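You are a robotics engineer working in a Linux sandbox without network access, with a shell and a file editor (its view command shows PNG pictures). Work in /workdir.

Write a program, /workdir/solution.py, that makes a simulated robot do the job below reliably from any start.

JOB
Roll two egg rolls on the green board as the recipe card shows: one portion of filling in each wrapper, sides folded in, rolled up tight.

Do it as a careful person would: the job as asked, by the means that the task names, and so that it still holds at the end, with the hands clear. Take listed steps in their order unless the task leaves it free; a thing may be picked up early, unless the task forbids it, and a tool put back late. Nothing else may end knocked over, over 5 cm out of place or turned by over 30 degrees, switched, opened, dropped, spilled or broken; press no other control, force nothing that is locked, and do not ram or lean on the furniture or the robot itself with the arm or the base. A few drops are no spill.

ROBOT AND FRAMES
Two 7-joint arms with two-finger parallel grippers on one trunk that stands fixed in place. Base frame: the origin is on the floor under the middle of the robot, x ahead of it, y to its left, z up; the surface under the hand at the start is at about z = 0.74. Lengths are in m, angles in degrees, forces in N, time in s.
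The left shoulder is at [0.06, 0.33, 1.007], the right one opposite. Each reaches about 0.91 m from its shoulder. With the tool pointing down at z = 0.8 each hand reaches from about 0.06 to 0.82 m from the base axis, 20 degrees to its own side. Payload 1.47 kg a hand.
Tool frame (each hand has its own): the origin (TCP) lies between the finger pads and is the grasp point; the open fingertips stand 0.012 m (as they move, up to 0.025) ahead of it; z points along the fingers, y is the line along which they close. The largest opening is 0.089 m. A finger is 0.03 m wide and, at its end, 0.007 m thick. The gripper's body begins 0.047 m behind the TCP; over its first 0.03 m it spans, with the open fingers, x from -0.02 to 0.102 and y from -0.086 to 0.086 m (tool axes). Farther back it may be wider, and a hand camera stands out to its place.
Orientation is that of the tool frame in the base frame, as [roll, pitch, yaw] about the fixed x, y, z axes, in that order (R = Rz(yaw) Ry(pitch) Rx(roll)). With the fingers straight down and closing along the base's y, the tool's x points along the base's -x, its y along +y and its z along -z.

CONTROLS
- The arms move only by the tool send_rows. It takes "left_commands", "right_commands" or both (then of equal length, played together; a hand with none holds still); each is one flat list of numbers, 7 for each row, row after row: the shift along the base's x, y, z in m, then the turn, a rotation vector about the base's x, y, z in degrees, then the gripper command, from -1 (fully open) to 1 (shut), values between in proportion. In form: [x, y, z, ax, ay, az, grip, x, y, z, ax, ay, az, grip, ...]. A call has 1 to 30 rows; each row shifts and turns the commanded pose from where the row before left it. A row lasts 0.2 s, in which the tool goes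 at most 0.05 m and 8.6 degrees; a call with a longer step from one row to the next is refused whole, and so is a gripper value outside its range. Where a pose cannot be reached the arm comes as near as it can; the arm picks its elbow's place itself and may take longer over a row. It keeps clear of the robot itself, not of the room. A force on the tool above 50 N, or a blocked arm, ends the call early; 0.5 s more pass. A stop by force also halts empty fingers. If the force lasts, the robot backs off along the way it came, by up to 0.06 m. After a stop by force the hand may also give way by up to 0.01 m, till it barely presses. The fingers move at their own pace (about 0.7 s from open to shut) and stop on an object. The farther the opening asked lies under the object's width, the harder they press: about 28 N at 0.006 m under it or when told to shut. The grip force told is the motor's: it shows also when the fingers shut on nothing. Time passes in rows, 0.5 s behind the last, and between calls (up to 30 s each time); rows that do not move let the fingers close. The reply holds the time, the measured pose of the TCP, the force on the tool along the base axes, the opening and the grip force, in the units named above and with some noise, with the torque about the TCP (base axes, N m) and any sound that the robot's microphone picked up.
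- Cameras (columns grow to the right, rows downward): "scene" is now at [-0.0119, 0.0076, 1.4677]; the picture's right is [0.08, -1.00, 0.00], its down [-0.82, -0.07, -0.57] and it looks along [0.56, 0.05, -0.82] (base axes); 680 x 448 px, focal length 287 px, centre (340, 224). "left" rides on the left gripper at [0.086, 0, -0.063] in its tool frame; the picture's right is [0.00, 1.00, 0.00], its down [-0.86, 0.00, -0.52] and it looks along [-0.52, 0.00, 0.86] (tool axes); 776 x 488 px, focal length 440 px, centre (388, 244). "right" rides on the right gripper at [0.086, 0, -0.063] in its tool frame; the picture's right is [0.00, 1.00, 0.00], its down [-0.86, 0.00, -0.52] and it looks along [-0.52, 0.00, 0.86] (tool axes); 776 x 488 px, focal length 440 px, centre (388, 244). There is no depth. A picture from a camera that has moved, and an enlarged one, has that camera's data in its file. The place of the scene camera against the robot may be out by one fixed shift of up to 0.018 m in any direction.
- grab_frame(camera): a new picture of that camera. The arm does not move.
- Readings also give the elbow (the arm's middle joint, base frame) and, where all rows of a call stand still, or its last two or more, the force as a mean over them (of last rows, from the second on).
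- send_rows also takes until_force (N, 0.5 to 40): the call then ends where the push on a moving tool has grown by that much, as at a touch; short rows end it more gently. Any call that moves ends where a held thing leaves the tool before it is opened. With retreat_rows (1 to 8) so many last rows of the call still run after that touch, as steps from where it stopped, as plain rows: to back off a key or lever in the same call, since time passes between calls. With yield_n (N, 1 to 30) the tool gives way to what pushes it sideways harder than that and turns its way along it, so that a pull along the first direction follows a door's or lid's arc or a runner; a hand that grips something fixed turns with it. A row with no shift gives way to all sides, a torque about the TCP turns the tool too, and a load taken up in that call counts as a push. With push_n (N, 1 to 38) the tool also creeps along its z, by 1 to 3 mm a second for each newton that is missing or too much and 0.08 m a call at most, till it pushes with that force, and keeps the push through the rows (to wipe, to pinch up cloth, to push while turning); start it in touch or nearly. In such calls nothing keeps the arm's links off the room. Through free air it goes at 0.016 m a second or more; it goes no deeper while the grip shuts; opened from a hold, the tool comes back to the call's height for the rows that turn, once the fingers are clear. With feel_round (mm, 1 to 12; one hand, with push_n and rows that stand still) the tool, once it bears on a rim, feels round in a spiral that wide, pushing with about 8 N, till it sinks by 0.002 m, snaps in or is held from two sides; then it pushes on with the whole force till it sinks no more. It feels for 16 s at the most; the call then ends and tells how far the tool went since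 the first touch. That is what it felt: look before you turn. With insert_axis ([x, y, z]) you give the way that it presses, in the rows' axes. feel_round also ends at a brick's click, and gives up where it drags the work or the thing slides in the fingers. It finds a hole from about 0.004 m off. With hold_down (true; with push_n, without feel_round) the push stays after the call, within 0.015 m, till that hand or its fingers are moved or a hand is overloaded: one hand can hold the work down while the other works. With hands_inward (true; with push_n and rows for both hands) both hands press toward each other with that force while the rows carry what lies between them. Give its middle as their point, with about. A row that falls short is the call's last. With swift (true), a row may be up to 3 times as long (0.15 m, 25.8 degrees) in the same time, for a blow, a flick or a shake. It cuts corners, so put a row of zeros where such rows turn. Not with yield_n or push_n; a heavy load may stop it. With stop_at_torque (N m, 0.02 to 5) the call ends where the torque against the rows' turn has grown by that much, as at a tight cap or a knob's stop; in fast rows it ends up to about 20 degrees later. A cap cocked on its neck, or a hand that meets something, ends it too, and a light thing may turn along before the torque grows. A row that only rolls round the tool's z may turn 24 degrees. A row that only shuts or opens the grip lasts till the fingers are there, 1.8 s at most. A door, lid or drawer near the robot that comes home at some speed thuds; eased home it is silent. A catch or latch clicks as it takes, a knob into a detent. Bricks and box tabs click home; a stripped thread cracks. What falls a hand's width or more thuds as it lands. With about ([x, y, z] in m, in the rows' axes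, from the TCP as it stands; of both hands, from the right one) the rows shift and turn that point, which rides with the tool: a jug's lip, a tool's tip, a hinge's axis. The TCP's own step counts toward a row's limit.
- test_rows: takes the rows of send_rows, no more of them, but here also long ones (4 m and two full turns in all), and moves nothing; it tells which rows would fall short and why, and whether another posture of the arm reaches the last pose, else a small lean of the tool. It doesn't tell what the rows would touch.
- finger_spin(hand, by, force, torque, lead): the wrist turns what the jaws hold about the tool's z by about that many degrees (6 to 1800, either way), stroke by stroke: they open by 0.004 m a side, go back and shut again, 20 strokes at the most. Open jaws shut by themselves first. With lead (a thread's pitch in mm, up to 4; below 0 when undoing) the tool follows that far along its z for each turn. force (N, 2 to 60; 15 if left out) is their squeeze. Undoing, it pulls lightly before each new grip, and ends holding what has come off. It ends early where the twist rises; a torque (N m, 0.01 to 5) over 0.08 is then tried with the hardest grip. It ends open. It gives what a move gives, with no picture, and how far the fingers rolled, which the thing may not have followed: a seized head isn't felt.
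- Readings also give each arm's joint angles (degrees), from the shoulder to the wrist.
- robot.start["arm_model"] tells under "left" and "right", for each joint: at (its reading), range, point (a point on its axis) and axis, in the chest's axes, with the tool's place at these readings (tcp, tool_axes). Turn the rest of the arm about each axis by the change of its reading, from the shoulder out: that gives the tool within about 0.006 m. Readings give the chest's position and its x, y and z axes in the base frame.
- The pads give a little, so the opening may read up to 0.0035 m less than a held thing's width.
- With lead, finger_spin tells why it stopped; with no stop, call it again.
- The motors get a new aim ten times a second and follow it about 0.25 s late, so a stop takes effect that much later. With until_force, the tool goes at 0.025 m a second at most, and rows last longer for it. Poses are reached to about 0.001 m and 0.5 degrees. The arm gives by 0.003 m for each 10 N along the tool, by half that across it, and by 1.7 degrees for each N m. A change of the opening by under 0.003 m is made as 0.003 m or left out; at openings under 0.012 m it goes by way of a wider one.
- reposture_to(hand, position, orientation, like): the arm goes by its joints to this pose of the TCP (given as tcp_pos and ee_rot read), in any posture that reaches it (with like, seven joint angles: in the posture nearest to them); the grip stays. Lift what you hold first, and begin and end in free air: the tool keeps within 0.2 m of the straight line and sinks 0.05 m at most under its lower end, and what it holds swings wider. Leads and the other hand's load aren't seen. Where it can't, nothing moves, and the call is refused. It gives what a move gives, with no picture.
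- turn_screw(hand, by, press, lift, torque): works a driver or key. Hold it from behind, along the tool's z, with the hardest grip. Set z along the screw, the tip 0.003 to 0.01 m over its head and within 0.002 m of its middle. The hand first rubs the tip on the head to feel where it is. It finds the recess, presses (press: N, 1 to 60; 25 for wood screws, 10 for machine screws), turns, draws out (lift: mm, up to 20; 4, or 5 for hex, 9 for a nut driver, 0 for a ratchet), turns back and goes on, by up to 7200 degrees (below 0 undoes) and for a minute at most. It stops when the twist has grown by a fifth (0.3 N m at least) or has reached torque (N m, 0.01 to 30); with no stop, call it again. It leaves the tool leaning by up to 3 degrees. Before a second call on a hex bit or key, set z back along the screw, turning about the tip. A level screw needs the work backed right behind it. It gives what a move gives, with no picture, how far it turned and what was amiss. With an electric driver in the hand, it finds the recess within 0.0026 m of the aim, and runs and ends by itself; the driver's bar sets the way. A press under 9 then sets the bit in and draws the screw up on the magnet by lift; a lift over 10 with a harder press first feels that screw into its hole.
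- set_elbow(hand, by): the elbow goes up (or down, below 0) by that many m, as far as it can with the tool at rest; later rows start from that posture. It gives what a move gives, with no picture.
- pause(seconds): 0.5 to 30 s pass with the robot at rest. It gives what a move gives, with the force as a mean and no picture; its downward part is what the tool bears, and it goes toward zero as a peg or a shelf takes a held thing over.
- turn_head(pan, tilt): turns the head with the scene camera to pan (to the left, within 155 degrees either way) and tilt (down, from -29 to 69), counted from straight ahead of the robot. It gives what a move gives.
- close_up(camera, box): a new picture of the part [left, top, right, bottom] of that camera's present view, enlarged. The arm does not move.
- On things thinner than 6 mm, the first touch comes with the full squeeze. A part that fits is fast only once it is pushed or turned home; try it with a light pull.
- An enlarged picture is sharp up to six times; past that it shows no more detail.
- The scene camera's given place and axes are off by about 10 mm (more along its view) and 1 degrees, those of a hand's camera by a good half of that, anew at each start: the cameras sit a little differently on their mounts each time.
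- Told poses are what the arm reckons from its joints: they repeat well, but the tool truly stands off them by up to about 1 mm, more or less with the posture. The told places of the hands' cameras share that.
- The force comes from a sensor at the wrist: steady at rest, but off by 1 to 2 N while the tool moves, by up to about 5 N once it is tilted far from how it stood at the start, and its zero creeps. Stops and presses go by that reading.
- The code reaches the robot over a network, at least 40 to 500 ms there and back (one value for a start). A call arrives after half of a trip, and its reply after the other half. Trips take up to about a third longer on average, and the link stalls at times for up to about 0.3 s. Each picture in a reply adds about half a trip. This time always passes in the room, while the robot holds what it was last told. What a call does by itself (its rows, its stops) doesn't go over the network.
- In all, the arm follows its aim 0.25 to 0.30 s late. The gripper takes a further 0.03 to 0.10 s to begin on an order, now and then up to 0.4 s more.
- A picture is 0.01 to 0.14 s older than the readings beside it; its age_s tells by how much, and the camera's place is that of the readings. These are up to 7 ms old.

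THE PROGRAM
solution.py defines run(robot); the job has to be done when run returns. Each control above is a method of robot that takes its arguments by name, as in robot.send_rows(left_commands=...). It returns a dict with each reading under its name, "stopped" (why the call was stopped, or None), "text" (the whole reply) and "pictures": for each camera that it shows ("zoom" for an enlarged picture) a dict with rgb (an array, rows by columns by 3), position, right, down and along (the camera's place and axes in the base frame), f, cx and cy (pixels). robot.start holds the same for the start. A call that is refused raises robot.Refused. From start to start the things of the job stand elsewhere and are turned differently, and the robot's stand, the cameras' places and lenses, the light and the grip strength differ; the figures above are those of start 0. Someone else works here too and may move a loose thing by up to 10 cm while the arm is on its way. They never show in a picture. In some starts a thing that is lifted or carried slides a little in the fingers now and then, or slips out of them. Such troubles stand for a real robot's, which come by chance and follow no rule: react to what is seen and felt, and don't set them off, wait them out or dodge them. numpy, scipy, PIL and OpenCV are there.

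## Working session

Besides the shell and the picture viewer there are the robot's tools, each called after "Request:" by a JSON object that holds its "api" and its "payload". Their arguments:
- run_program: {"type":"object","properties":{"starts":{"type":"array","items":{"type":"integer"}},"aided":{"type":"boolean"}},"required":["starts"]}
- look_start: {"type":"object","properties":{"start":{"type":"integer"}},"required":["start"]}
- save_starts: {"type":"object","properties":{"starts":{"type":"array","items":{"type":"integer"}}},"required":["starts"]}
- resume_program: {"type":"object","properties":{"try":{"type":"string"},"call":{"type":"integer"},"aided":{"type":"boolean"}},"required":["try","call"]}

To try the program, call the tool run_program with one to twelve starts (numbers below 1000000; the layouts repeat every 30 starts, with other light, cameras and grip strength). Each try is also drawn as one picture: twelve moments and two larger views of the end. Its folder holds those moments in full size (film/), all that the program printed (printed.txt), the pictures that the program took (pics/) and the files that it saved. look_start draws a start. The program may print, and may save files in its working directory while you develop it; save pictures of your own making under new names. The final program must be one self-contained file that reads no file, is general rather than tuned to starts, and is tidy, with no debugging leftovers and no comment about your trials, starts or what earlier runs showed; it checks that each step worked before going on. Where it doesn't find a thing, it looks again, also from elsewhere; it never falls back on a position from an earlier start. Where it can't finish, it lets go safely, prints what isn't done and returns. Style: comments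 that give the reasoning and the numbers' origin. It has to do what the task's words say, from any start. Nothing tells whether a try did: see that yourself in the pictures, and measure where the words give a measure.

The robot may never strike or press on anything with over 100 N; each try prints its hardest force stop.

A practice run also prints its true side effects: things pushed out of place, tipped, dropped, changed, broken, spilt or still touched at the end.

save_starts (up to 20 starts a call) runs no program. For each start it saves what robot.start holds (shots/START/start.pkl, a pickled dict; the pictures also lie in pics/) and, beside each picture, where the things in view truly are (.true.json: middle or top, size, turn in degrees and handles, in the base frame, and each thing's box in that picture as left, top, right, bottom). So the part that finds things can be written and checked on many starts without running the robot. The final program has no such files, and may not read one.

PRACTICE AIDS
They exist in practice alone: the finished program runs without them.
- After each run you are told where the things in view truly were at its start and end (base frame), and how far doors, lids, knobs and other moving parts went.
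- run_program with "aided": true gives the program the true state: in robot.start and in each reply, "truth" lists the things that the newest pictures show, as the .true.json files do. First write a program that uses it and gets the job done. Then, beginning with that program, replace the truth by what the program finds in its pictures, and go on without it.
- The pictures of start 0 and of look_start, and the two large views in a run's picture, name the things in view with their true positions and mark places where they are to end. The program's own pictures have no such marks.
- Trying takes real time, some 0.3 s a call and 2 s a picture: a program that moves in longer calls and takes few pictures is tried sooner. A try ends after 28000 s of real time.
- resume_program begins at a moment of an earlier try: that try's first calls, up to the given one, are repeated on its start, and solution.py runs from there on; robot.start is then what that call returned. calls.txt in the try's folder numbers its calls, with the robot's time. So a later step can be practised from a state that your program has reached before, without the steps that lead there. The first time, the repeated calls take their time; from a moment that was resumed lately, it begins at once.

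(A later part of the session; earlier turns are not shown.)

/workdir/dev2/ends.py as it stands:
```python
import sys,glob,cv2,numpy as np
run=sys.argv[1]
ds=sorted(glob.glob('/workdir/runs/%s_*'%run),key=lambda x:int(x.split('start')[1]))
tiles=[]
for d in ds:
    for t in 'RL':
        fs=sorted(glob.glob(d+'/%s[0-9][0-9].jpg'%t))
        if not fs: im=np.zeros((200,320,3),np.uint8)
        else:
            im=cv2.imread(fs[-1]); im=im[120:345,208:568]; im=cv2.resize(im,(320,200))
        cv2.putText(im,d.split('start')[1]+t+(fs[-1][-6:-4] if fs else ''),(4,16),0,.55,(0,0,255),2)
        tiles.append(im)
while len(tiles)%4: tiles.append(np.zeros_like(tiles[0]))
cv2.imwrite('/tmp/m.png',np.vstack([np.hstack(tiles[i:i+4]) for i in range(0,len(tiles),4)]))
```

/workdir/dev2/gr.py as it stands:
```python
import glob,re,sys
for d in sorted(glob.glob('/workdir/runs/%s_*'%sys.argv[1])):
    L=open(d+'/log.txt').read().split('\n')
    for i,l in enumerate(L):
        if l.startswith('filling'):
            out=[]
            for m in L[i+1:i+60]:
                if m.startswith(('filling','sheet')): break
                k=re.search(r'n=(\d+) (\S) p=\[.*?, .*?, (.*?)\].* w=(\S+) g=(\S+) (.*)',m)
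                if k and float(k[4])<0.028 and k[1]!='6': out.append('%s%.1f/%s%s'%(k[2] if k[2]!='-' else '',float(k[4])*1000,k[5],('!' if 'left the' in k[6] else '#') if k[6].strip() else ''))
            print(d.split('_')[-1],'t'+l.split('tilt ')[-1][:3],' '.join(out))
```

Request:
{"api": "run_program", "payload": {"starts": [120,121,122,123,124,125,126,128,129,132,133,134], "aided": true}}

```text
start 120: the program ran to its end; ended at 454 s after 270 calls; force stops 0; side effects: none; picture: runs/067_start120/film.png
truly, at the start (base frame, m): square wrapper middle [0.513, 0.282, 0.753], its own corners [[0.416, 0.399, 0.753], [0.396, 0.185, 0.753], [0.61, 0.165, 0.753], [0.63, 0.379, 0.753]], 100% lying open; square wrapper middle [0.489, 0.033, 0.753], its own corners [[0.392, 0.15, 0.753], [0.372, -0.064, 0.753], [0.586, -0.084, 0.753], [0.606, 0.13, 0.753]], 100% lying open; pork filling portion middle [0.545, -0.25, 0.756], turned -67.0 degrees; pork filling portion middle [0.609, -0.223, 0.756], turned -67.0 degrees; green rolling board middle [0.501, 0.157, 0.746], turned -95.0 degrees; square filling dish middle [0.577, -0.236, 0.746], turned -67.0 degrees; recipe card middle [0.799, 0.079, 0.873], turned -89.0 degrees; mini egg roll middle [0.44, -0.51, 0.757], turned 0.0 degrees; mini egg roll middle [0.56, -0.51, 0.757], turned 0.0 degrees; mini egg roll middle [0.44, -0.562, 0.757], turned 0.0 degrees; mini egg roll middle [0.56, -0.562, 0.757], turned 0.0 degrees; small baking sheet middle [0.5, -0.588, 0.745], turned -90.0 degrees
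truly, at the end (base frame, m): square wrapper middle [0.56, 0.245, 0.77], its own corners [[0.567, 0.288, 0.768], [0.591, 0.206, 0.763], [0.579, 0.243, 0.755], [0.57, 0.264, 0.756]], 13% lying open; square wrapper middle [0.559, -0.007, 0.77], its own corners [[0.581, 0.025, 0.776], [0.571, -0.072, 0.764], [0.574, -0.007, 0.755], [0.572, -0.002, 0.755]], 13% lying open; pork filling portion middle [0.564, 0.246, 0.774], turned -72.0 degrees; mini egg roll middle [0.44, -0.51, 0.757], turned 0.0 degrees; mini egg roll middle [0.44, -0.562, 0.757], turned 0.0 degrees; mini egg roll middle [0.44, -0.614, 0.757], turned 0.0 degrees; mini egg roll middle [0.44, -0.666, 0.757], turned 0.0 degrees; small baking sheet middle [0.5, -0.588, 0.745], turned -90.0 degrees; mini egg roll middle [0.56, -0.51, 0.757], turned 0.0 degrees; mini egg roll middle [0.56, -0.562, 0.757], turned 0.0 degrees; rack leg middle [0.43, -0.8, 0.783], turned -90.0 degrees; mini egg roll middle [0.56, -0.614, 0.757], turned 0.0 degrees; mini egg roll middle [0.56, -0.666, 0.757], turned 0.0 degrees; rack leg middle [0.43, -0.84, 0.783], turned -90.0 degrees

start 121: the program ran to its end; ended at 535 s after 318 calls; force stops 0; side effects: none; picture: runs/067_start121/film.png
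truly, at the start (base frame, m): square wrapper middle [0.609, 0.299, 0.753], its own corners [[0.51, 0.414, 0.753], [0.494, 0.2, 0.753], [0.709, 0.184, 0.753], [0.724, 0.399, 0.753]], 100% lying open; square wrapper middle [0.591, 0.05, 0.753], its own corners [[0.492, 0.165, 0.753], [0.476, -0.05, 0.753], [0.691, -0.065, 0.753], [0.706, 0.149, 0.753]], 100% lying open; pork filling portion middle [0.604, -0.251, 0.756], turned -98.0 degrees; pork filling portion middle [0.673, -0.26, 0.756], turned -98.0 degrees; mini egg roll middle [0.54, -0.614, 0.757], turned 0.0 degrees; mini egg roll middle [0.54, -0.562, 0.757], turned 0.0 degrees; mini egg roll middle [0.54, -0.666, 0.757], turned 0.0 degrees; mini egg roll middle [0.54, -0.51, 0.757], turned 0.0 degrees; rack leg middle [0.53, -0.8, 0.783], turned -90.0 degrees; rack leg middle [0.53, -0.84, 0.783], turned -90.0 degrees; small baking sheet middle [0.6, -0.588, 0.745], turned -90.0 degrees; green rolling board middle [0.6, 0.175, 0.746], turned -94.0 degrees; mini egg roll middle [0.66, -0.614, 0.757], turned 0.0 degrees; leg block middle [0.53, -0.86, 0.75], turned -90.0 degrees; mini egg roll middle [0.66, -0.562, 0.757], turned 0.0 degrees; mini egg roll middle [0.66, -0.666, 0.757], turned 0.0 degrees
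truly, at the end (base frame, m): square wrapper middle [0.658, 0.305, 0.77], its own corners [[0.664, 0.346, 0.767], [0.688, 0.283, 0.766], [0.668, 0.318, 0.755], [0.667, 0.321, 0.755]], 14% lying open; square wrapper middle [0.662, 0.002, 0.77], its own corners [[0.678, 0.036, 0.761], [0.681, -0.06, 0.766], [0.678, -0.004, 0.755], [0.676, 0.0, 0.755]], 13% lying open; mini egg roll middle [0.54, -0.51, 0.757], turned 0.0 degrees; mini egg roll middle [0.54, -0.562, 0.757], turned 0.0 degrees; mini egg roll middle [0.54, -0.614, 0.757], turned 0.0 degrees; mini egg roll middle [0.54, -0.666, 0.757], turned 0.0 degrees; small baking sheet middle [0.6, -0.588, 0.745], turned -90.0 degrees; rack leg middle [0.53, -0.8, 0.783], turned -90.0 degrees

start 122: the program ran to its end; ended at 460 s after 284 calls; force stops 0; side effects: none; picture: runs/067_start122/film.png
truly, at the start (base frame, m): square wrapper middle [0.566, 0.341, 0.753], its own corners [[0.456, 0.447, 0.753], [0.46, 0.232, 0.753], [0.675, 0.236, 0.753], [0.671, 0.451, 0.753]], 100% lying open; square wrapper middle [0.571, 0.091, 0.753], its own corners [[0.461, 0.197, 0.753], [0.465, -0.018, 0.753], [0.68, -0.014, 0.753], [0.676, 0.201, 0.753]], 100% lying open; pork filling portion middle [0.496, -0.155, 0.756], turned -91.0 degrees; pork filling portion middle [0.566, -0.156, 0.756], turned -91.0 degrees; square filling dish middle [0.531, -0.155, 0.746], turned -91.0 degrees; green rolling board middle [0.568, 0.216, 0.746], turned -89.0 degrees
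truly, at the end (base frame, m): square wrapper middle [0.61, 0.318, 0.769], its own corners [[0.613, 0.361, 0.771], [0.635, 0.3, 0.764], [0.628, 0.326, 0.755], [0.624, 0.328, 0.755]], 13% lying open; square wrapper middle [0.641, 0.039, 0.77], its own corners [[0.662, 0.075, 0.766], [0.657, 0.007, 0.763], [0.656, 0.046, 0.755], [0.654, 0.052, 0.754]], 13% lying open; mini egg roll middle [0.49, -0.514, 0.757], turned 0.0 degrees; mini egg roll middle [0.49, -0.566, 0.757], turned 0.0 degrees; mini egg roll middle [0.49, -0.462, 0.757], turned 0.0 degrees; rack leg middle [0.48, -0.7, 0.783], turned -90.0 degrees; mini egg roll middle [0.49, -0.41, 0.757], turned 0.0 degrees; rack leg middle [0.48, -0.74, 0.783], turned -90.0 degrees; small baking sheet middle [0.55, -0.488, 0.745], turned -90.0 degrees; leg block middle [0.48, -0.76, 0.75], turned -90.0 degrees; mini egg roll middle [0.61, -0.514, 0.757], turned 0.0 degrees; mini egg roll middle [0.61, -0.566, 0.757], turned 0.0 degrees; mini egg roll middle [0.61, -0.462, 0.757], turned 0.0 degrees; mini egg roll middle [0.61, -0.41, 0.757], turned 0.0 degrees

start 123: the program ran to its end; ended at 548 s after 298 calls; force stops 0; side effects: none; picture: runs/067_start123/film.png
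truly, at the start (base frame, m): square wrapper middle [0.618, 0.304, 0.753], its own corners [[0.522, 0.422, 0.753], [0.5, 0.208, 0.753], [0.714, 0.186, 0.753], [0.735, 0.4, 0.753]], 100% lying open; square wrapper middle [0.593, 0.055, 0.753], its own corners [[0.497, 0.173, 0.753], [0.475, -0.041, 0.753], [0.689, -0.062, 0.753], [0.711, 0.152, 0.753]], 100% lying open; pork filling portion middle [0.544, -0.242, 0.756], turned -59.0 degrees; pork filling portion middle [0.604, -0.207, 0.756], turned -59.0 degrees; square filling dish middle [0.574, -0.225, 0.746], turned -59.0 degrees; green rolling board middle [0.605, 0.18, 0.746], turned -96.0 degrees; mini egg roll middle [0.54, -0.46, 0.757], turned 0.0 degrees; mini egg roll middle [0.54, -0.512, 0.757], turned 0.0 degrees; mini egg roll middle [0.66, -0.46, 0.757], turned 0.0 degrees
truly, at the end (base frame, m): square wrapper middle [0.671, 0.305, 0.771], its own corners [[0.674, 0.356, 0.762], [0.702, 0.273, 0.774], [0.685, 0.307, 0.754], [0.683, 0.307, 0.756]], 13% lying open; square wrapper middle [0.652, 0.0, 0.769], its own corners [[0.675, 0.038, 0.775], [0.666, -0.032, 0.771], [0.674, -0.001, 0.755], [0.673, 0.003, 0.755]], 13% lying open; mini egg roll middle [0.54, -0.512, 0.757], turned 0.0 degrees; mini egg roll middle [0.54, -0.564, 0.757], turned 0.0 degrees; mini egg roll middle [0.54, -0.46, 0.757], turned 0.0 degrees; mini egg roll middle [0.54, -0.616, 0.757], turned 0.0 degrees; rack leg middle [0.53, -0.75, 0.783], turned -90.0 degrees; small baking sheet middle [0.6, -0.538, 0.745], turned -90.0 degrees; rack leg middle [0.53, -0.79, 0.783], turned -90.0 degrees

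start 124: the program ran to its end; ended at 676 s after 334 calls; force stops 0; side effects: none; picture: runs/067_start124/film.png
truly, at the start (base frame, m): square wrapper middle [0.59, 0.209, 0.753], its own corners [[0.49, 0.323, 0.753], [0.476, 0.109, 0.753], [0.69, 0.094, 0.753], [0.705, 0.309, 0.753]], 100% lying open; square wrapper middle [0.574, -0.041, 0.753], its own corners [[0.474, 0.074, 0.753], [0.459, -0.141, 0.753], [0.674, -0.155, 0.753], [0.688, 0.059, 0.753]], 100% lying open; pork filling portion middle [0.585, -0.306, 0.756], turned -74.0 degrees; pork filling portion middle [0.652, -0.286, 0.756], turned -74.0 degrees; square filling dish middle [0.619, -0.296, 0.746], turned -74.0 degrees; green rolling board middle [0.582, 0.084, 0.746], turned -94.0 degrees
truly, at the end (base frame, m): square wrapper middle [0.644, 0.193, 0.771], its own corners [[0.657, 0.231, 0.768], [0.663, 0.164, 0.763], [0.66, 0.2, 0.755], [0.657, 0.204, 0.755]], 13% lying open; square wrapper middle [0.644, -0.055, 0.77], its own corners [[0.666, -0.009, 0.768], [0.657, -0.086, 0.763], [0.659, -0.051, 0.756], [0.656, -0.029, 0.755]], 13% lying open; mini egg roll middle [0.54, -0.56, 0.757], turned 0.0 degrees; mini egg roll middle [0.54, -0.612, 0.757], turned 0.0 degrees; mini egg roll middle [0.54, -0.664, 0.757], turned 0.0 degrees; mini egg roll middle [0.54, -0.716, 0.757], turned 0.0 degrees; small baking sheet middle [0.6, -0.638, 0.745], turned -90.0 degrees

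start 125: the program ran to its end; ended at 552 s after 310 calls; force stops 0; side effects: none; picture: runs/067_start125/film.png
truly, at the start (base frame, m): square wrapper middle [0.566, 0.349, 0.753], its own corners [[0.462, 0.459, 0.753], [0.456, 0.244, 0.753], [0.671, 0.238, 0.753], [0.677, 0.453, 0.753]], 100% lying open; square wrapper middle [0.559, 0.099, 0.753], its own corners [[0.455, 0.209, 0.753], [0.448, -0.005, 0.753], [0.663, -0.012, 0.753], [0.67, 0.203, 0.753]], 100% lying open; pork filling portion middle [0.538, -0.166, 0.756], turned -112.0 degrees; pork filling portion middle [0.603, -0.191, 0.756], turned -112.0 degrees; green rolling board middle [0.563, 0.224, 0.746], turned -92.0 degrees; square filling dish middle [0.57, -0.178, 0.746], turned -112.0 degrees
truly, at the end (base frame, m): square wrapper middle [0.624, 0.306, 0.772], its own corners [[0.622, 0.347, 0.759], [0.653, 0.266, 0.759], [0.63, 0.309, 0.753], [0.619, 0.328, 0.754]], 13% lying open; square wrapper middle [0.627, 0.042, 0.77], its own corners [[0.651, 0.086, 0.769], [0.644, 0.004, 0.77], [0.645, 0.047, 0.755], [0.644, 0.05, 0.755]], 13% lying open; mini egg roll middle [0.54, -0.512, 0.757], turned 0.0 degrees; mini egg roll middle [0.54, -0.564, 0.757], turned 0.0 degrees; mini egg roll middle [0.54, -0.46, 0.757], turned 0.0 degrees; mini egg roll middle [0.54, -0.616, 0.757], turned 0.0 degrees; rack leg middle [0.53, -0.75, 0.783], turned -90.0 degrees; small baking sheet middle [0.6, -0.538, 0.745], turned -90.0 degrees

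start 126: the program ran to its end; ended at 597 s after 308 calls; force stops 0; side effects: none; picture: runs/067_start126/film.png
truly, at the start (base frame, m): square wrapper middle [0.513, 0.287, 0.753], its own corners [[0.407, 0.396, 0.753], [0.405, 0.181, 0.753], [0.62, 0.179, 0.753], [0.622, 0.394, 0.753]], 100% lying open; square wrapper middle [0.511, 0.037, 0.753], its own corners [[0.405, 0.146, 0.753], [0.403, -0.069, 0.753], [0.618, -0.071, 0.753], [0.62, 0.144, 0.753]], 100% lying open; pork filling portion middle [0.472, -0.218, 0.756], turned -96.0 degrees; pork filling portion middle [0.541, -0.226, 0.756], turned -96.0 degrees; green rolling board middle [0.512, 0.162, 0.746], turned -91.0 degrees; square filling dish middle [0.506, -0.222, 0.746], turned -96.0 degrees; mini egg roll middle [0.49, -0.46, 0.757], turned 0.0 degrees; mini egg roll middle [0.49, -0.512, 0.757], turned 0.0 degrees; mini egg roll middle [0.61, -0.46, 0.757], turned 0.0 degrees; recipe card middle [0.888, 0.175, 0.873], turned -99.0 degrees
truly, at the end (base frame, m): square wrapper middle [0.571, 0.228, 0.77], its own corners [[0.579, 0.283, 0.773], [0.6, 0.185, 0.768], [0.588, 0.23, 0.755], [0.586, 0.233, 0.755]], 13% lying open; square wrapper middle [0.58, -0.018, 0.77], its own corners [[0.6, 0.018, 0.78], [0.594, -0.048, 0.766], [0.598, -0.013, 0.755], [0.596, -0.009, 0.755]], 13% lying open; pork filling portion middle [0.574, 0.228, 0.774], turned -75.0 degrees; mini egg roll middle [0.49, -0.512, 0.757], turned 0.0 degrees; mini egg roll middle [0.49, -0.564, 0.757], turned 0.0 degrees; mini egg roll middle [0.49, -0.46, 0.757], turned 0.0 degrees; mini egg roll middle [0.49, -0.616, 0.757], turned 0.0 degrees; rack leg middle [0.48, -0.75, 0.783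], turned -90.0 degrees; small baking sheet middle [0.55, -0.538, 0.745], turned -90.0 degrees; mini egg roll middle [0.61, -0.512, 0.757], turned 0.0 degrees; mini egg roll middle [0.61, -0.564, 0.757], turned 0.0 degrees; mini egg roll middle [0.61, -0.46, 0.757], turned 0.0 degrees; mini egg roll middle [0.61, -0.616, 0.757], turned 0.0 degrees; leg block middle [0.48, -0.81, 0.75], turned -90.0 degrees

start 128: the program ran to its end; ended at 574 s after 329 calls; force stops 0; side effects: none; picture: runs/067_start128/film.png
truly, at the start (base frame, m): square wrapper middle [0.484, 0.233, 0.753], its own corners [[0.365, 0.327, 0.753], [0.389, 0.114, 0.753], [0.603, 0.139, 0.753], [0.578, 0.352, 0.753]], 100% lying open; square wrapper middle [0.512, -0.015, 0.753], its own corners [[0.393, 0.079, 0.753], [0.418, -0.135, 0.753], [0.632, -0.11, 0.753], [0.607, 0.104, 0.753]], 100% lying open; pork filling portion middle [0.384, -0.321, 0.756], turned -89.0 degrees; pork filling portion middle [0.454, -0.32, 0.756], turned -89.0 degrees; green rolling board middle [0.498, 0.109, 0.746], turned -83.0 degrees; square filling dish middle [0.419, -0.321, 0.746], turned -89.0 degrees; recipe card middle [0.782, 0.055, 0.873], turned -89.0 degrees
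truly, at the end (base frame, m): square wrapper middle [0.567, 0.229, 0.773], its own corners [[0.572, 0.291, 0.756], [0.578, 0.197, 0.759], [0.572, 0.235, 0.754], [0.569, 0.239, 0.754]], 13% lying open; square wrapper middle [0.585, -0.035, 0.77], its own corners [[0.606, 0.01, 0.775], [0.601, -0.072, 0.763], [0.599, -0.027, 0.755], [0.6, -0.026, 0.756]], 13% lying open; pork filling portion middle [0.572, 0.227, 0.774], turned -74.0 degrees; mini egg roll middle [0.44, -0.56, 0.757], turned 0.0 degrees; mini egg roll middle [0.44, -0.612, 0.757], turned 0.0 degrees; mini egg roll middle [0.44, -0.664, 0.757], turned 0.0 degrees; mini egg roll middle [0.44, -0.716, 0.757], turned 0.0 degrees; small baking sheet middle [0.5, -0.638, 0.745], turned -90.0 degrees; square filling dish middle [0.419, -0.321, 0.746], turned -89.0 degrees; mini egg roll middle [0.56, -0.56, 0.757], turned 0.0 degrees; mini egg roll middle [0.56, -0.612, 0.757], turned 0.0 degrees; mini egg roll middle [0.56, -0.664, 0.757], turned 0.0 degrees; rack leg middle [0.43, -0.85, 0.783], turned -90.0 degrees; mini egg roll middle [0.56, -0.716, 0.757], turned 0.0 degrees

start 129: the program ran to its end; ended at 587 s after 287 calls; force stops 0; side effects: none; picture: runs/067_start129/film.png
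truly, at the start (base frame, m): square wrapper middle [0.516, 0.345, 0.753], its own corners [[0.425, 0.467, 0.753], [0.394, 0.255, 0.753], [0.607, 0.223, 0.753], [0.638, 0.436, 0.753]], 100% lying open; square wrapper middle [0.48, 0.098, 0.753], its own corners [[0.389, 0.22, 0.753], [0.358, 0.007, 0.753], [0.57, -0.024, 0.753], [0.602, 0.189, 0.753]], 100% lying open; pork filling portion middle [0.513, -0.214, 0.756], turned -110.0 degrees; pork filling portion middle [0.579, -0.238, 0.756], turned -110.0 degrees; green rolling board middle [0.498, 0.222, 0.746], turned -98.0 degrees; recipe card middle [0.828, 0.166, 0.873], turned -83.0 degrees; square filling dish middle [0.546, -0.226, 0.746], turned -110.0 degrees; mini egg roll middle [0.44, -0.46, 0.757], turned 0.0 degrees; mini egg roll middle [0.56, -0.46, 0.757], turned 0.0 degrees
truly, at the end (base frame, m): square wrapper middle [0.551, 0.242, 0.77], its own corners [[0.56, 0.282, 0.772], [0.585, 0.189, 0.766], [0.569, 0.241, 0.755], [0.568, 0.244, 0.755]], 13% lying open; square wrapper middle [0.547, 0.039, 0.772], its own corners [[0.569, 0.066, 0.763], [0.552, -0.034, 0.757], [0.559, 0.042, 0.755], [0.555, 0.046, 0.755]], 13% lying open; pork filling portion middle [0.555, 0.241, 0.774], turned -72.0 degrees; mini egg roll middle [0.44, -0.512, 0.757], turned 0.0 degrees; mini egg roll middle [0.44, -0.564, 0.757], turned 0.0 degrees; mini egg roll middle [0.44, -0.46, 0.757], turned 0.0 degrees; mini egg roll middle [0.44, -0.616, 0.757], turned 0.0 degrees; small baking sheet middle [0.5, -0.538, 0.745], turned -90.0 degrees; rack leg middle [0.43, -0.79, 0.783], turned -90.0 degrees; mini egg roll middle [0.56, -0.512, 0.757], turned 0.0 degrees; mini egg roll middle [0.56, -0.564, 0.757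], turned 0.0 degrees; mini egg roll middle [0.56, -0.46, 0.757], turned 0.0 degrees; mini egg roll middle [0.56, -0.616, 0.757], turned 0.0 degrees; leg block middle [0.43, -0.81, 0.75], turned -90.0 degrees

start 132: the program ran to its end; ended at 568 s after 295 calls; force stops 0; side effects: none; picture: runs/067_start132/film.png
truly, at the start (base frame, m): square wrapper middle [0.423, 0.152, 0.753], its own corners [[0.317, 0.261, 0.753], [0.315, 0.046, 0.753], [0.53, 0.044, 0.753], [0.532, 0.259, 0.753]], 100% lying open; square wrapper middle [0.421, -0.098, 0.753], its own corners [[0.314, 0.011, 0.753], [0.312, -0.204, 0.753], [0.527, -0.206, 0.753], [0.529, 0.009, 0.753]], 100% lying open; pork filling portion middle [0.373, -0.357, 0.756], turned -93.0 degrees; pork filling portion middle [0.442, -0.36, 0.756], turned -93.0 degrees; square filling dish middle [0.408, -0.359, 0.746], turned -93.0 degrees; green rolling board middle [0.422, 0.027, 0.746], turned -91.0 degrees; mini egg roll middle [0.46, -0.61, 0.757], turned 0.0 degrees; recipe card middle [0.693, -0.072, 0.873], turned -89.0 degrees; mini egg roll middle [0.34, -0.61, 0.757], turned 0.0 degrees; mini egg roll middle [0.46, -0.662, 0.757], turned 0.0 degrees; mini egg roll middle [0.34, -0.662, 0.757], turned 0.0 degrees; small baking sheet middle [0.4, -0.688, 0.745], turned -90.0 degrees; mini egg roll middle [0.46, -0.714, 0.757], turned 0.0 degrees; mini egg roll middle [0.34, -0.714, 0.757], turned 0.0 degrees; mini egg roll middle [0.46, -0.766, 0.757], turned 0.0 degrees; mini egg roll middle [0.34, -0.766, 0.757], turned 0.0 degrees
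truly, at the end (base frame, m): square wrapper middle [0.492, 0.113, 0.77], its own corners [[0.506, 0.149, 0.769], [0.518, 0.05, 0.767], [0.516, 0.101, 0.755], [0.512, 0.125, 0.759]], 13% lying open; square wrapper middle [0.489, -0.096, 0.77], its own corners [[0.507, -0.072, 0.78], [0.508, -0.132, 0.77], [0.509, -0.097, 0.755], [0.505, -0.095, 0.756]], 13% lying open; pork filling portion middle [0.495, 0.114, 0.775], turned -81.0 degrees; mini egg roll middle [0.34, -0.61, 0.757], turned 0.0 degrees; mini egg roll middle [0.34, -0.662, 0.757], turned 0.0 degrees; mini egg roll middle [0.34, -0.714, 0.757], turned 0.0 degrees; mini egg roll middle [0.46, -0.61, 0.757], turned 0.0 degrees; small baking sheet middle [0.4, -0.688, 0.745], turned -90.0 degrees; mini egg roll middle [0.46, -0.662, 0.757], turned 0.0 degrees; square filling dish middle [0.408, -0.359, 0.746], turned -93.0 degrees; mini egg roll middle [0.34, -0.766, 0.757], turned 0.0 degrees; mini egg roll middle [0.46, -0.714, 0.757], turned 0.0 degrees; mini egg roll middle [0.46, -0.766, 0.757], turned 0.0 degrees

start 133: the program ran to its end; ended at 727 s after 415 calls; force stops 0; side effects: none; picture: runs/067_start133/film.png
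truly, at the start (base frame, m): square wrapper middle [0.377, 0.298, 0.753], its own corners [[0.253, 0.386, 0.753], [0.29, 0.174, 0.753], [0.501, 0.211, 0.753], [0.465, 0.422, 0.753]], 100% lying open; square wrapper middle [0.42, 0.052, 0.753], its own corners [[0.296, 0.139, 0.753], [0.332, -0.072, 0.753], [0.544, -0.036, 0.753], [0.507, 0.176, 0.753]], 100% lying open; pork filling portion middle [0.419, -0.268, 0.756], turned -100.0 degrees; pork filling portion middle [0.488, -0.28, 0.756], turned -100.0 degrees; square filling dish middle [0.454, -0.274, 0.746], turned -100.0 degrees; mini egg roll middle [0.46, -0.51, 0.757], turned 0.0 degrees; green rolling board middle [0.399, 0.175, 0.746], turned -80.0 degrees; mini egg roll middle [0.46, -0.562, 0.757], turned 0.0 degrees; mini egg roll middle [0.34, -0.51, 0.757], turned 0.0 degrees; recipe card middle [0.705, 0.061, 0.873], turned -90.0 degrees; mini egg roll middle [0.46, -0.614, 0.757], turned 0.0 degrees; small baking sheet middle [0.4, -0.588, 0.745], turned -90.0 degrees; mini egg roll middle [0.34, -0.562, 0.757], turned 0.0 degrees; mini egg roll middle [0.46, -0.666, 0.757], turned 0.0 degrees
truly, at the end (base frame, m): square wrapper middle [0.463, 0.197, 0.771], its own corners [[0.469, 0.24, 0.764], [0.481, 0.16, 0.761], [0.476, 0.205, 0.755], [0.473, 0.208, 0.755]], 13% lying open; square wrapper middle [0.49, 0.006, 0.77], its own corners [[0.499, 0.055, 0.777], [0.515, -0.036, 0.762], [0.508, 0.016, 0.755], [0.507, 0.02, 0.755]], 13% lying open; pork filling portion middle [0.469, 0.191, 0.773], turned -76.0 degrees; mini egg roll middle [0.34, -0.51, 0.757], turned 0.0 degrees; mini egg roll middle [0.34, -0.562, 0.757], turned 0.0 degrees; mini egg roll middle [0.34, -0.614, 0.757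], turned 0.0 degrees; mini egg roll middle [0.34, -0.666, 0.757], turned 0.0 degrees; small baking sheet middle [0.4, -0.588, 0.745], turned -90.0 degrees; mini egg roll middle [0.46, -0.51, 0.757], turned 0.0 degrees; mini egg roll middle [0.46, -0.562, 0.757], turned 0.0 degrees; mini egg roll middle [0.46, -0.614, 0.757], turned 0.0 degrees; mini egg roll middle [0.46, -0.666, 0.757], turned 0.0 degrees; rack leg middle [0.33, -0.8, 0.783], turned -90.0 degrees; rack leg middle [0.33, -0.84, 0.783], turned -90.0 degrees; square filling dish middle [0.454, -0.274, 0.746], turned -100.0 degrees; leg block middle [0.33, -0.86, 0.75], turned -90.0 degrees

start 134: the program ran to its end; ended at 517 s after 340 calls; force stops 0; side effects: none; picture: runs/067_start134/film.png
truly, at the start (base frame, m): square wrapper middle [0.422, 0.339, 0.753], its own corners [[0.308, 0.44, 0.753], [0.322, 0.225, 0.753], [0.536, 0.239, 0.753], [0.523, 0.453, 0.753]], 100% lying open; square wrapper middle [0.438, 0.09, 0.753], its own corners [[0.324, 0.19, 0.753], [0.338, -0.024, 0.753], [0.552, -0.011, 0.753], [0.539, 0.204, 0.753]], 100% lying open; pork filling portion middle [0.487, -0.207, 0.756], turned -59.0 degrees; pork filling portion middle [0.547, -0.17, 0.756], turned -59.0 degrees; square filling dish middle [0.517, -0.188, 0.746], turned -59.0 degrees; green rolling board middle [0.43, 0.214, 0.746], turned -86.0 degrees; recipe card middle [0.74, 0.281, 0.873], turned -94.0 degrees; mini egg roll middle [0.39, -0.46, 0.757], turned 0.0 degrees; mini egg roll middle [0.51, -0.46, 0.757], turned 0.0 degrees
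truly, at the end (base frame, m): square wrapper middle [0.489, 0.338, 0.773], its own corners [[0.468, 0.373, 0.757], [0.509, 0.3, 0.761], [0.488, 0.34, 0.753], [0.486, 0.343, 0.753]], 13% lying open; square wrapper middle [0.514, 0.051, 0.77], its own corners [[0.532, 0.09, 0.769], [0.532, 0.0, 0.765], [0.53, 0.048, 0.755], [0.528, 0.069, 0.756]], 13% lying open; pork filling portion middle [0.497, 0.336, 0.772], turned -56.0 degrees; mini egg roll middle [0.39, -0.512, 0.757], turned 0.0 degrees; mini egg roll middle [0.39, -0.564, 0.757], turned 0.0 degrees; mini egg roll middle [0.39, -0.46, 0.757], turned 0.0 degrees; mini egg roll middle [0.39, -0.616, 0.757], turned 0.0 degrees; small baking sheet middle [0.45, -0.538, 0.745], turned -90.0 degrees; rack leg middle [0.38, -0.75, 0.783], turned -90.0 degrees; mini egg roll middle [0.51, -0.512, 0.757], turned 0.0 degrees; mini egg roll middle [0.51, -0.564, 0.757], turned 0.0 degrees; mini egg roll middle [0.51, -0.46, 0.757], turned 0.0 degrees; mini egg roll middle [0.51, -0.616, 0.757], turned 0.0 degrees; rack leg middle [0.38, -0.79, 0.783], turned -90.0 degrees; leg block middle [0.38, -0.81, 0.75], turned -90.0 degrees; green rolling board middle [0.43, 0.214, 0.746], turned -86.0 degrees
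```

```bash
cd /workdir/dev2; cat /workdir/runs/067_start*/printed.txt; python3 ends.py 067; ls /tmp/*.png; python3 an.py 067 | cut -c1-150 | sed 's/ |tilt.*|c/ |c/'
```

```text
/tmp/m.png
/tmp/m0.png
/tmp/m1.png
/tmp/m2.png

start120 R second (12 14) pace 0.0025 lead -0.004 lane l -> R02 L211 W104 fc185 sk-2 t0
    c0 0 mu 13 12 11 26 |c 56 Fmin 10 -> R03 L152 W124 fc129 sk2 t179
    c0 -3 mu -20 4 -23 24 23 |c 61 Fmin 8 -> R04 L94 W128 fc72 sk-1 t1
    c0 -1 mu 8 33 8 5 9 |c 64 Fmin 7 -> R05 L52 W128 fc12 sk1 t159

start120 L second (18 18) pace 0.005 lead -0.001 lane r -> L02 L211 W104 fc186 sk-2 t0
    c0 1 mu 16 3 -6 4 |c 54 Fmin 8 -> L03 L163 W120 fc134 sk4 t166
    c0 5 mu -5 -1 -3 19 8 |c 69 Fmin 7 -> L04 L103 W118 fc79 sk2 t14
    c0 0 mu 4 5 19 28 25 |c 68 Fmin 7 -> L05 L52 W124 fc18 sk-1 t168
    c0 3 mu 4 -4 -6 |c 26 Fmin 6 -> L06 L51 W124 fc12 sk1 t155

start121 R second (18 18) pace 0.0025 lead -0.004 lane l -> R02 L211 W104 fc186 sk0 t0
    c0 0 mu 16 17 -27 33 |c 54 Fmin 7 -> R03 L160 W123 fc135 sk-1 t160
    c0 -1 mu 6 0 -5 30 6 |c 66 Fmin 8 -> R04 L104 W124 fc82 sk2 t6
    c0 -2 mu 14 6 0 37 31 |c 68 Fmin 7 -> R05 L51 W125 fc23 sk-3 t174
    c0 1 mu 8 0 -9 |c 27 Fmin 7 -> R06 L52 W125 fc12 sk-3 t156

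start121 L second (12 14) pace 0.005 lead -0.001 lane l -> L02 L211 W104 fc186 sk0 t0
    c0 0 mu 9 22 -23 34 |c 56 Fmin 7 -> L03 L166 W111 fc136 sk2 t179
    c0 -2 mu -12 0 -11 35 13 |c 63 Fmin 7 -> L04 L104 W118 fc79 sk0 t30
    c0 1 mu 18 -9 21 30 11 |c 67 Fmin 8 -> L05 L52 W122 fc21 sk-2 t154
    c0 1 mu 0 1 -9 |c 25 Fmin 6 -> L06 L49 W121 fc19 sk-3 t158
    c0 2 mu -4 0 -3 |c 27 Fmin 8 -> L07 L51 W121 fc16 sk-4 t156
    c0 3 mu 9 2 0 |c 25 Fmin 7 -> L08 L55 W120 fc10 sk-5 t153

start122 R second (18 18) pace 0.005 lead -0.004 lane l -> R02 L212 W104 fc188 sk1 t0
    c0 0 mu 24 25 14 -5 |c 47 Fmin 10 -> R03 L166 W120 fc142 sk-6 t168
    c0 -2 mu -19 4 -12 11 9 |c 63 Fmin 8 -> R04 L109 W122 fc84 sk1 t14
    c0 -1 mu 3 2 3 20 30 |c 68 Fmin 9 -> R05 L51 W122 fc22 sk-2 t170
    c0 3 mu 4 -5 -7 |c 31 Fmin 7 -> R06 L48 W121 fc17 sk-3 t164
    c0 3 mu 10 -4 0 |c 27 Fmin 7 -> R07 L53 W122 fc11 sk-5 t156

start122 L second (12 14) pace 0.0025 lead -0.001 lane l -> L02 L211 W104 fc187 sk0 t0
    c0 1 mu 14 22 -16 27 |c 56 Fmin 9 -> L03 L161 W115 fc134 sk-5 t176
    c0 2 mu 4 -3 -17 16 25 |c 67 Fmin 9 -> L04 L103 W118 fc78 sk-1 t5
    c0 1 mu 5 12 0 20 31 |c 71 Fmin 7 -> L05 L54 W118 fc14 sk-1 t177

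start123 R second (18 18) pace 0.005 lead -0.004 lane l -> R02 L212 W104 fc190 sk1 t0
    c0 -1 mu 16 -1 -22 21 |c 55 Fmin 7 -> R03 L165 W116 fc135 sk1 t179
    c0 -2 mu -15 -6 -7 33 5 |c 63 Fmin 7 -> R04 L108 W118 fc85 sk3 t4
    c0 -2 mu 20 10 -2 24 30 |c 65 Fmin 8 -> R05 L50 W121 fc23 sk-2 t158
    c0 -1 mu -6 4 -7 |c 24 Fmin 7 -> R06 L47 W120 fc23 sk-1 t163
    c0 -1 mu -1 -2 0 |c 25 Fmin 6 -> R07 L48 W120 fc21 sk-1 t169
    c0 0 mu 2 -3 -3 |c 24 Fmin 7 -> R08 L48 W120 fc20 sk-2 t171

start123 L second (12 14) pace 0.0025 lead -0.001 lane l -> L02 L212 W104 fc189 sk-3 t0
    c0 -1 mu 15 21 -6 37 |c 54 Fmin 7 -> L03 L165 W118 fc134 sk-3 t164
    c0 -2 mu 2 5 -11 22 7 |c 65 Fmin 9 -> L04 L100 W121 fc73 sk1 t29
    c0 1 mu 15 -19 25 25 11 |c 68 Fmin 9 -> L05 L56 W122 fc10 sk-5 t128

start124 R second (18 18) pace 0.005 lead -0.004 lane l -> R02 L211 W104 fc186 sk-0 t0
    c0 1 mu 24 15 -7 25 |c 60 Fmin 10 -> R03 L164 W113 fc132 sk-1 t175
    c0 1 mu 3 -5 -3 32 11 |c 66 Fmin 7 -> R04 L110 W121 fc85 sk1 t1
    c0 -1 mu 14 0 13 23 26 |c 66 Fmin 7 -> R05 L53 W122 fc28 sk-3 t173
    c0 -1 mu 0 0 -1 |c 30 Fmin 8 -> R06 L47 W122 fc20 sk-3 t171
    c0 1 mu 7 -5 0 |c 25 Fmin 7 -> R07 L49 W120 fc17 sk-2 t171
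    c0 2 mu 15 -7 -6 |c 26 Fmin 7 -> R08 L53 W121 fc8 sk-2 t161

start124 L second (12 14) pace 0.0025 lead -0.001 lane l -> L02 L212 W105 fc186 sk-1 t0
    c0 0 mu 11 22 -19 33 |c 56 Fmin 9 -> L03 L164 W112 fc135 sk3 t178
    c0 1 mu -3 -6 -4 17 23 |c 64 Fmin 10 -> L04 L99 W120 fc78 sk-1 t15
    c0 -3 mu 6 -2 0 30 11 |c 67 Fmin 8 -> L05 L51 W121 fc18 sk-3 t167
    c0 2 mu 7 -6 0 |c 24 Fmin 7 -> L06 L49 W121 fc16 sk-2 t165
    c0 2 mu 6 -3 |c 23 Fmin 7 -> L07 L51 W121 fc13 sk-3 t157

start125 R second (18 18) pace 0.005 lead -0.004 lane l -> R02 L212 W104 fc188 sk0 t0
    c0 1 mu 17 4 0 21 |c 57 Fmin 8 -> R03 L163 W122 fc134 sk2 t178
    c0 3 mu 5 -6 -12 29 17 |c 69 Fmin 8 -> R04 L106 W121 fc81 sk1 t10
    c0 0 mu 25 5 6 29 14 |c 68 Fmin 7 -> R05 L52 W123 fc19 sk-1 t155
    c0 2 mu 12 -4 -3 |c 24 Fmin 7 -> R06 L49 W123 fc18 sk-2 t161
    c0 3 mu 19 -7 0 |c 24 Fmin 7 -> R07 L50 W122 fc15 sk-4 t165
    c0 3 mu 18 -1 |c 24 Fmin 8 -> R08 L51 W122 fc12 sk-5 t164

start125 L second (12 14) pace 0.0025 lead -0.001 lane l -> L02 L212 W104 fc187 sk-1 t0
    c0 1 mu 15 22 -6 35 |c 55 Fmin 9 -> L03 L164 W122 fc137 sk1 t175
    c0 1 mu -13 -4 -5 22 31 |c 66 Fmin 9 -> L04 L104 W118 fc81 sk1 t3
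    c0 0 mu 2 2 11 20 28 |c 69 Fmin 9 -> L05 L51 W119 fc21 sk-1 t179
    c0 2 mu 2 0 1 |c 29 Fmin 7 -> L06 L51 W118 fc15 sk-2 t174
    c0 4 mu 8 6 8 |c 26 Fmin 8 -> L07 L54 W119 fc1 sk-1 t139

start126 R second (18 18) pace 0.005 lead -0.001 lane l -> R02 L212 W104 fc186 sk-1 t0
    c0 -2 mu 9 22 -7 24 |c 55 Fmin 10 -> R03 L159 W115 fc131 sk6 t177
    c0 -1 mu -4 -7 -12 28 0 |c 64 Fmin 8 -> R04 L99 W118 fc75 sk-2 t19
    c0 -1 mu -6 3 -11 35 10 |c 70 Fmin 7 -> R05 L50 W121 fc18 sk0 t170
    c0 -1 mu -5 -2 -15 |c 21 Fmin 7 -> R06 L48 W122 fc14 sk1 t169

start126 L second (12 14) pace 0.0025 lead -0.004 lane r -> L02 L210 W104 fc186 sk-1 t0
    c0 0 mu 16 18 -15 22 |c 54 Fmin 10 -> L03 L161 W122 fc131 sk6 t165
    c0 2 mu 4 4 -1 13 11 |c 67 Fmin 8 -> L04 L97 W122 fc74 sk3 t21
    c0 0 mu 8 3 11 40 |c 57 Fmin 8 ABORT -> L05 L49 W126 fc24 sk1 t172
    c0 -2 mu 1 4 -2 |c 26 Fmin 7 -> L06 L46 W124 fc19 sk1 t171
    c0 -1 mu 3 -8 |c 21 Fmin 6 -> L07 L47 W124 fc16 sk1 t169
    c0 -1 mu 1 -8 |c 19 Fmin 7 -> L08 L49 W124 fc13 sk2 t166

start128 R second (18 18) pace 0.0025 lead -0.001 lane l -> R02 L211 W104 fc186 sk-2 t0
    c0 -1 mu 13 18 -25 13 |c 52 Fmin 8 -> R03 L159 W122 fc133 sk7 t169
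    c0 -1 mu -17 8 0 9 14 |c 65 Fmin 8 -> R04 L100 W121 fc75 sk-1 t2
    c0 0 mu 11 12 -4 21 30 |c 69 Fmin 8 -> R05 L54 W124 fc12 sk1 t172

start128 L second (12 14) pace 0.005 lead -0.004 lane r -> L02 L212 W104 fc186 sk-2 t0
    c0 0 mu 17 17 -14 31 |c 53 Fmin 6 -> L03 L164 W122 fc139 sk5 t168
    c0 -4 mu -8 -4 -9 35 11 |c 64 Fmin 8 -> L04 L106 W124 fc84 sk-1 t15
    c0 -3 mu 13 6 13 38 |c 54 Fmin 8 ABORT -> L05 L102 W126 fc86 sk-1 t6
 -> L06 L111 W126 fc86 sk-1 t6
    c0 1 mu 17 8 11 36 38 |c 69 Fmin 8 -> L07 L60 W134 fc38 sk0 t170
    c0 -3 mu -1 19 0 -11 |c 40 Fmin 6 -> L08 L48 W127 fc17 sk2 t132
    c0 1 mu 13 -25 -16 |c 26 Fmin 7 -> L09 L46 W128 fc16 sk1 t122
    c0 -11 mu 14 1 -18 |c 14 Fmin 7 -> L10 L52 W133 fc36 sk4 t166
 -> L11 L61 W133 fc37 sk0 t166
    c0 -5 mu 1 2 -18 -13 |c 37 Fmin 7 -> L12 L49 W128 fc2 sk-2 t70

start129 R second (12 14) pace 0.005 lead -0.001 lane r -> R02 L211 W104 fc186 sk1 t0
    c0 1 mu 12 9 -18 35 |c 56 Fmin 9 -> R03 L163 W120 fc134 sk-1 t161
    c0 1 mu 2 -6 -7 38 |c 57 Fmin 9 ABORT -> R04 L110 W124 fc85 sk1 t15
    c0 0 mu 11 4 -7 38 |c 60 Fmin 5 ABORT -> R05 L82 W135 fc60 sk1 t115
 lane l -> R06 L82 W134 fc60 sk0 t114
    c0 -4 mu -10 24 0 5 -14 |c 58 Fmin 8 -> R07 L54 W134 fc5 sk-1 t83

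start129 L second (18 18) pace 0.0025 lead -0.004 lane r -> L02 L211 W103 fc187 sk-1 t0
    c0 1 mu 18 4 -10 0 |c 54 Fmin 7 -> L03 L164 W120 fc132 sk4 t171
    c0 -3 mu -15 2 -6 11 14 |c 62 Fmin 7 -> L04 L97 W121 fc73 sk3 t11
    c0 3 mu 17 0 18 25 19 |c 69 Fmin 8 -> L05 L53 W127 fc13 sk2 t154

start132 R second (12 14) pace 0.0025 lead -0.004 lane l -> R02 L211 W104 fc186 sk-2 t0
    c0 0 mu 9 14 -20 37 |c 56 Fmin 7 -> R03 L164 W122 fc134 sk4 t176
 lane l -> R04 L163 W121 fc134 sk3 t176
    c0 1 mu -5 -2 -4 25 31 |c 66 Fmin 8 -> R05 L108 W119 fc83 sk3 t18
    c0 0 mu 0 9 4 16 17 |c 64 Fmin 9 -> R06 L49 W124 fc25 sk0 t175
    c0 -3 mu -8 14 -5 |c 26 Fmin 8 -> R07 L50 W123 fc16 sk-1 t173

start132 L second (18 18) pace 0.005 lead -0.001 lane r -> L02 L210 W104 fc186 sk2 t0
    c0 0 mu 5 1 -20 31 |c 54 Fmin 8 -> L03 L159 W122 fc133 sk-5 t177
    c0 0 mu 0 -5 0 17 8 |c 64 Fmin 7 -> L04 L123 W122 fc97 sk-1 t46
    c0 2 mu -4 4 2 32 27 |c 66 Fmin 10 -> L05 L96 W127 fc72 sk2 t36
    c0 -1 mu 23 -7 -2 34 18 |c 69 Fmin 9 -> L06 L52 W125 fc19 sk4 t150

start133 R second (18 18) pace 0.005 lead -0.001 lane l -> R02 L212 W104 fc187 sk-2 t0
    c0 -1 mu 11 13 -14 25 |c 55 Fmin 9 -> R03 L165 W121 fc132 sk4 t167
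    c0 3 mu 6 -2 10 38 8 |c 69 Fmin 6 -> R04 L109 W118 fc83 sk2 t11
    c0 0 mu 15 7 -9 41 |c 58 Fmin 7 ABORT -> R05 L79 W122 fc59 sk1 t111
 lane l -> R06 L100 W120 fc76 sk0 t61
 -> R07 L100 W120 fc76 sk0 t61
    c0 -1 mu 0 -10 15 40 |c 59 Fmin 8 ABORT -> R08 L89 W121 fc67 sk-2 t96
 lane l -> R09 L118 W120 fc94 sk-2 t4
 -> R10 L120 W120 fc93 sk1 t4
    c0 4 mu 30 8 -13 35 38 |c 77 Fmin 6 -> R11 L86 W120 fc66 sk-1 t110
 lane l -> R12 L86 W120 fc66 sk-1 t110
    c0 -4 mu -4 14 7 7 2 |c 58 Fmin 7 -> R13 L50 W127 fc22 sk1 t126
    c0 -2 mu 8 -13 -18 |c 21 Fmin 8 -> R14 L50 W126 fc26 sk2 t144
    c0 -1 mu -1 4 -24 |c 26 Fmin 7 -> R15 L48 W126 fc23 sk4 t146
    c0 -1 mu 2 4 -21 |c 25 Fmin 8 -> R16 L50 W126 fc18 sk3 t138

start133 L second (12 14) pace 0.0025 lead -0.004 lane l -> L02 L212 W104 fc187 sk-0 t0
    c0 0 mu 2 23 29 -15 |c 45 Fmin 11 -> L03 L168 W118 fc141 sk-5 t149
 lane r -> L04 L168 W118 fc140 sk-5 t151
    c0 -1 mu -27 11 4 -3 0 |c 63 Fmin 9 -> L05 L100 W118 fc78 sk1 t12
    c0 -1 mu 1 16 4 11 22 |c 68 Fmin 5 -> L06 L52 W123 fc19 sk-0 t158
    c0 3 mu 9 0 15 |c 27 Fmin 9 -> L07 L51 W124 fc10 sk-1 t177

start134 R second (18 18) pace 0.0025 lead -0.001 lane l -> R02 L212 W104 fc188 sk-1 t0
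    c0 -1 mu 1 24 3 -2 |c 49 Fmin 8 -> R03 L164 W122 fc136 sk1 t171
    c0 0 mu -19 -1 1 15 15 |c 65 Fmin 9 -> R04 L104 W122 fc79 sk3 t7
    c0 0 mu -8 -1 10 18 -3 |c 64 Fmin 3 -> R05 L52 W123 fc22 sk1 t180
    c0 0 mu -3 0 -4 |c 26 Fmin 9 -> R06 L52 W122 fc11 sk1 t156

start134 L second (12 14) pace 0.005 lead -0.004 lane r -> L02 L211 W104 fc188 sk-0 t0
    c0 2 mu 26 29 -12 17 |c 50 Fmin 9 -> L03 L170 W119 fc140 sk-3 t175
    c0 -2 mu 3 9 3 41 |c 56 Fmin 8 ABORT -> L04 L128 W120 fc102 sk-2 t36
    c0 5 mu 20 21 -9 39 |c 56 Fmin 8 ABORT -> L05 L91 W119 fc68 sk-1 t112
    c0 -1 mu 6 20 1 4 6 |c 70 Fmin 8 -> L06 L54 W126 fc29 sk1 t121
    c0 0 mu 4 -24 -25 |c 33 Fmin 6 -> L07 L59 W113 fc81 sk2 t66
 -> L08 L82 W120 fc81 sk2 t66
 -> L09 L104 W120 fc81 sk2 t66
 -> L10 L105 W121 fc81 sk-0 t66
    c0 1 mu 16 -1 6 27 0 |c 69 Fmin 2 -> L11 L60 W124 fc34 sk2 t157
    c0 -1 mu 10 7 -18 |c 38 Fmin 7 -> L12 L60 W126 fc35 sk3 t167
 -> L13 L61 W126 fc35 sk3 t167
    c0 4 mu 23 3 -18 -24 |c 47 Fmin 7 -> L14 L51 W130 fc-5 sk-0 t51
```

```bash
cd /workdir/dev2; cat ends.py; python3 ends.py 067; python3 gr.py 067 | cut -c1-170; grep -c mishap /workdir/runs/067_start*/log.txt
```

```text
import sys,glob,cv2,numpy as np
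run=sys.argv[1]
ds=sorted(glob.glob('/workdir/runs/%s_*'%run),key=lambda x:int(x.split('start')[1]))
tiles=[]
for d in ds:
    for t in 'RL':
        fs=sorted(glob.glob(d+'/%s[0-9][0-9].jpg'%t))
        if not fs: im=np.zeros((200,320,3),np.uint8)
        else:
            im=cv2.imread(fs[-1]); im=im[120:345,208:568]; im=cv2.resize(im,(320,200))
        cv2.putText(im,d.split('start')[1]+t+(fs[-1][-6:-4] if fs else ''),(4,16),0,.55,(0,0,255),2)
        tiles.append(im)
while len(tiles)%4: tiles.append(np.zeros_like(tiles[0]))
cv2.imwrite('/tmp/m.png',np.vstack([np.hstack(tiles[i:i+4]) for i in range(0,len(tiles),4)]))
start120 t0 26.4/2.1 25.9/1.1 U25.9/1.6
start120 t0 27.2/1.6 27.2/1.1 U27.2/1.2
start120 t1 25.9/2.4 25.9/1.2 U25.9/1.9
start121 t0 26.0/2.1 26.4/2.2 U26.4/1.9
start121 t0 27.2/1.9 26.8/1.4 U26.8/1.4
start121 t1 
start121 t1 26.4/2.2 26.4/1.6 U26.4/2.2
start122 t0 27.3/1.3 26.8/0.8 U26.8/0.9
start122 t0 26.0/5.9 27.3/0.0! 26.8/0.8 26.8/1.1 U26.8/1.7
start122 t1 26.8/1.1 26.8/1.1 U26.8/1.4
start123 t0 26.2/7.1 27.3/0.9 27.3/0.5 U27.3/1.1
start123 t0 26.2/2.2 26.2/1.9 U26.2/1.9
start123 t1 27.3/1.4 27.3/1.5 U27.3/1.3
start124 t0 26.4/2.5 26.1/2.2 U26.1/1.2
start124 t0 26.7/0.9 26.7/1.1 U26.7/1.2
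start124 t1 26.1/2.3 26.1/1.5 U26.1/1.6
start124 t0 26.1/2.1 26.1/1.2 U26.1/1.5
start125 t0 26.9/1.1 26.9/1.1 U26.9/0.9
start125 t1 
start125 t1 26.9/1.4 26.9/0.9 U26.9/0.6
start126 t0 26.2/1.7 25.3/0.1! 25.3/0.0 U25.3/0.0
start126 t0 26.2/1.7 25.9/1.5 U25.9/1.8
start126 t1 26.9/0.7 26.9/1.5 U26.9/1.2
start128 t0 26.7/1.3 26.7/0.9 U26.7/0.8
start128 t1 
start128 t1 27.2/0.4 26.5/1.6 26.5/0.5 U26.5/1.3
start129 t0 
start129 t0 26.0/2.0 26.4/1.5 U26.4/1.7
start129 t0 27.2/0.8 27.2/1.2 U27.2/1.4
start129 t1 
start129 t1 26.0/1.7 26.0/2.1 U26.0/2.0#
start132 t0 26.9/1.3 26.9/1.6 U26.9/1.2
start132 t1 
start132 t1 27.2/1.0 27.2/0.6 U27.2/1.1
start133 t0 27.3/0.6 26.9/1.0 26.1/0.1! 26.1/0.0 U26.1/0.1
start133 t0 26.5/2.0 26.1/1.0 U26.1/1.7
start133 t1 
start133 t1 26.5/2.3 26.1/1.8 U26.1/1.5
start134 t0 26.9/1.6 26.9/0.5 U26.9/0.5
start134 t1 
start134 t1 27.3/0.6 26.2/1.5 26.2/1.3 U26.2/1.0
/workdir/runs/067_start120/log.txt:0
/workdir/runs/067_start121/log.txt:0
/workdir/runs/067_start122/log.txt:0
/workdir/runs/067_start123/log.txt:0
/workdir/runs/067_start124/log.txt:0
/workdir/runs/067_start125/log.txt:0
/workdir/runs/067_start126/log.txt:0
/workdir/runs/067_start128/log.txt:0
/workdir/runs/067_start129/log.txt:0
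/workdir/runs/067_start132/log.txt:0
/workdir/runs/067_start133/log.txt:0
/workdir/runs/067_start134/log.txt:0
```

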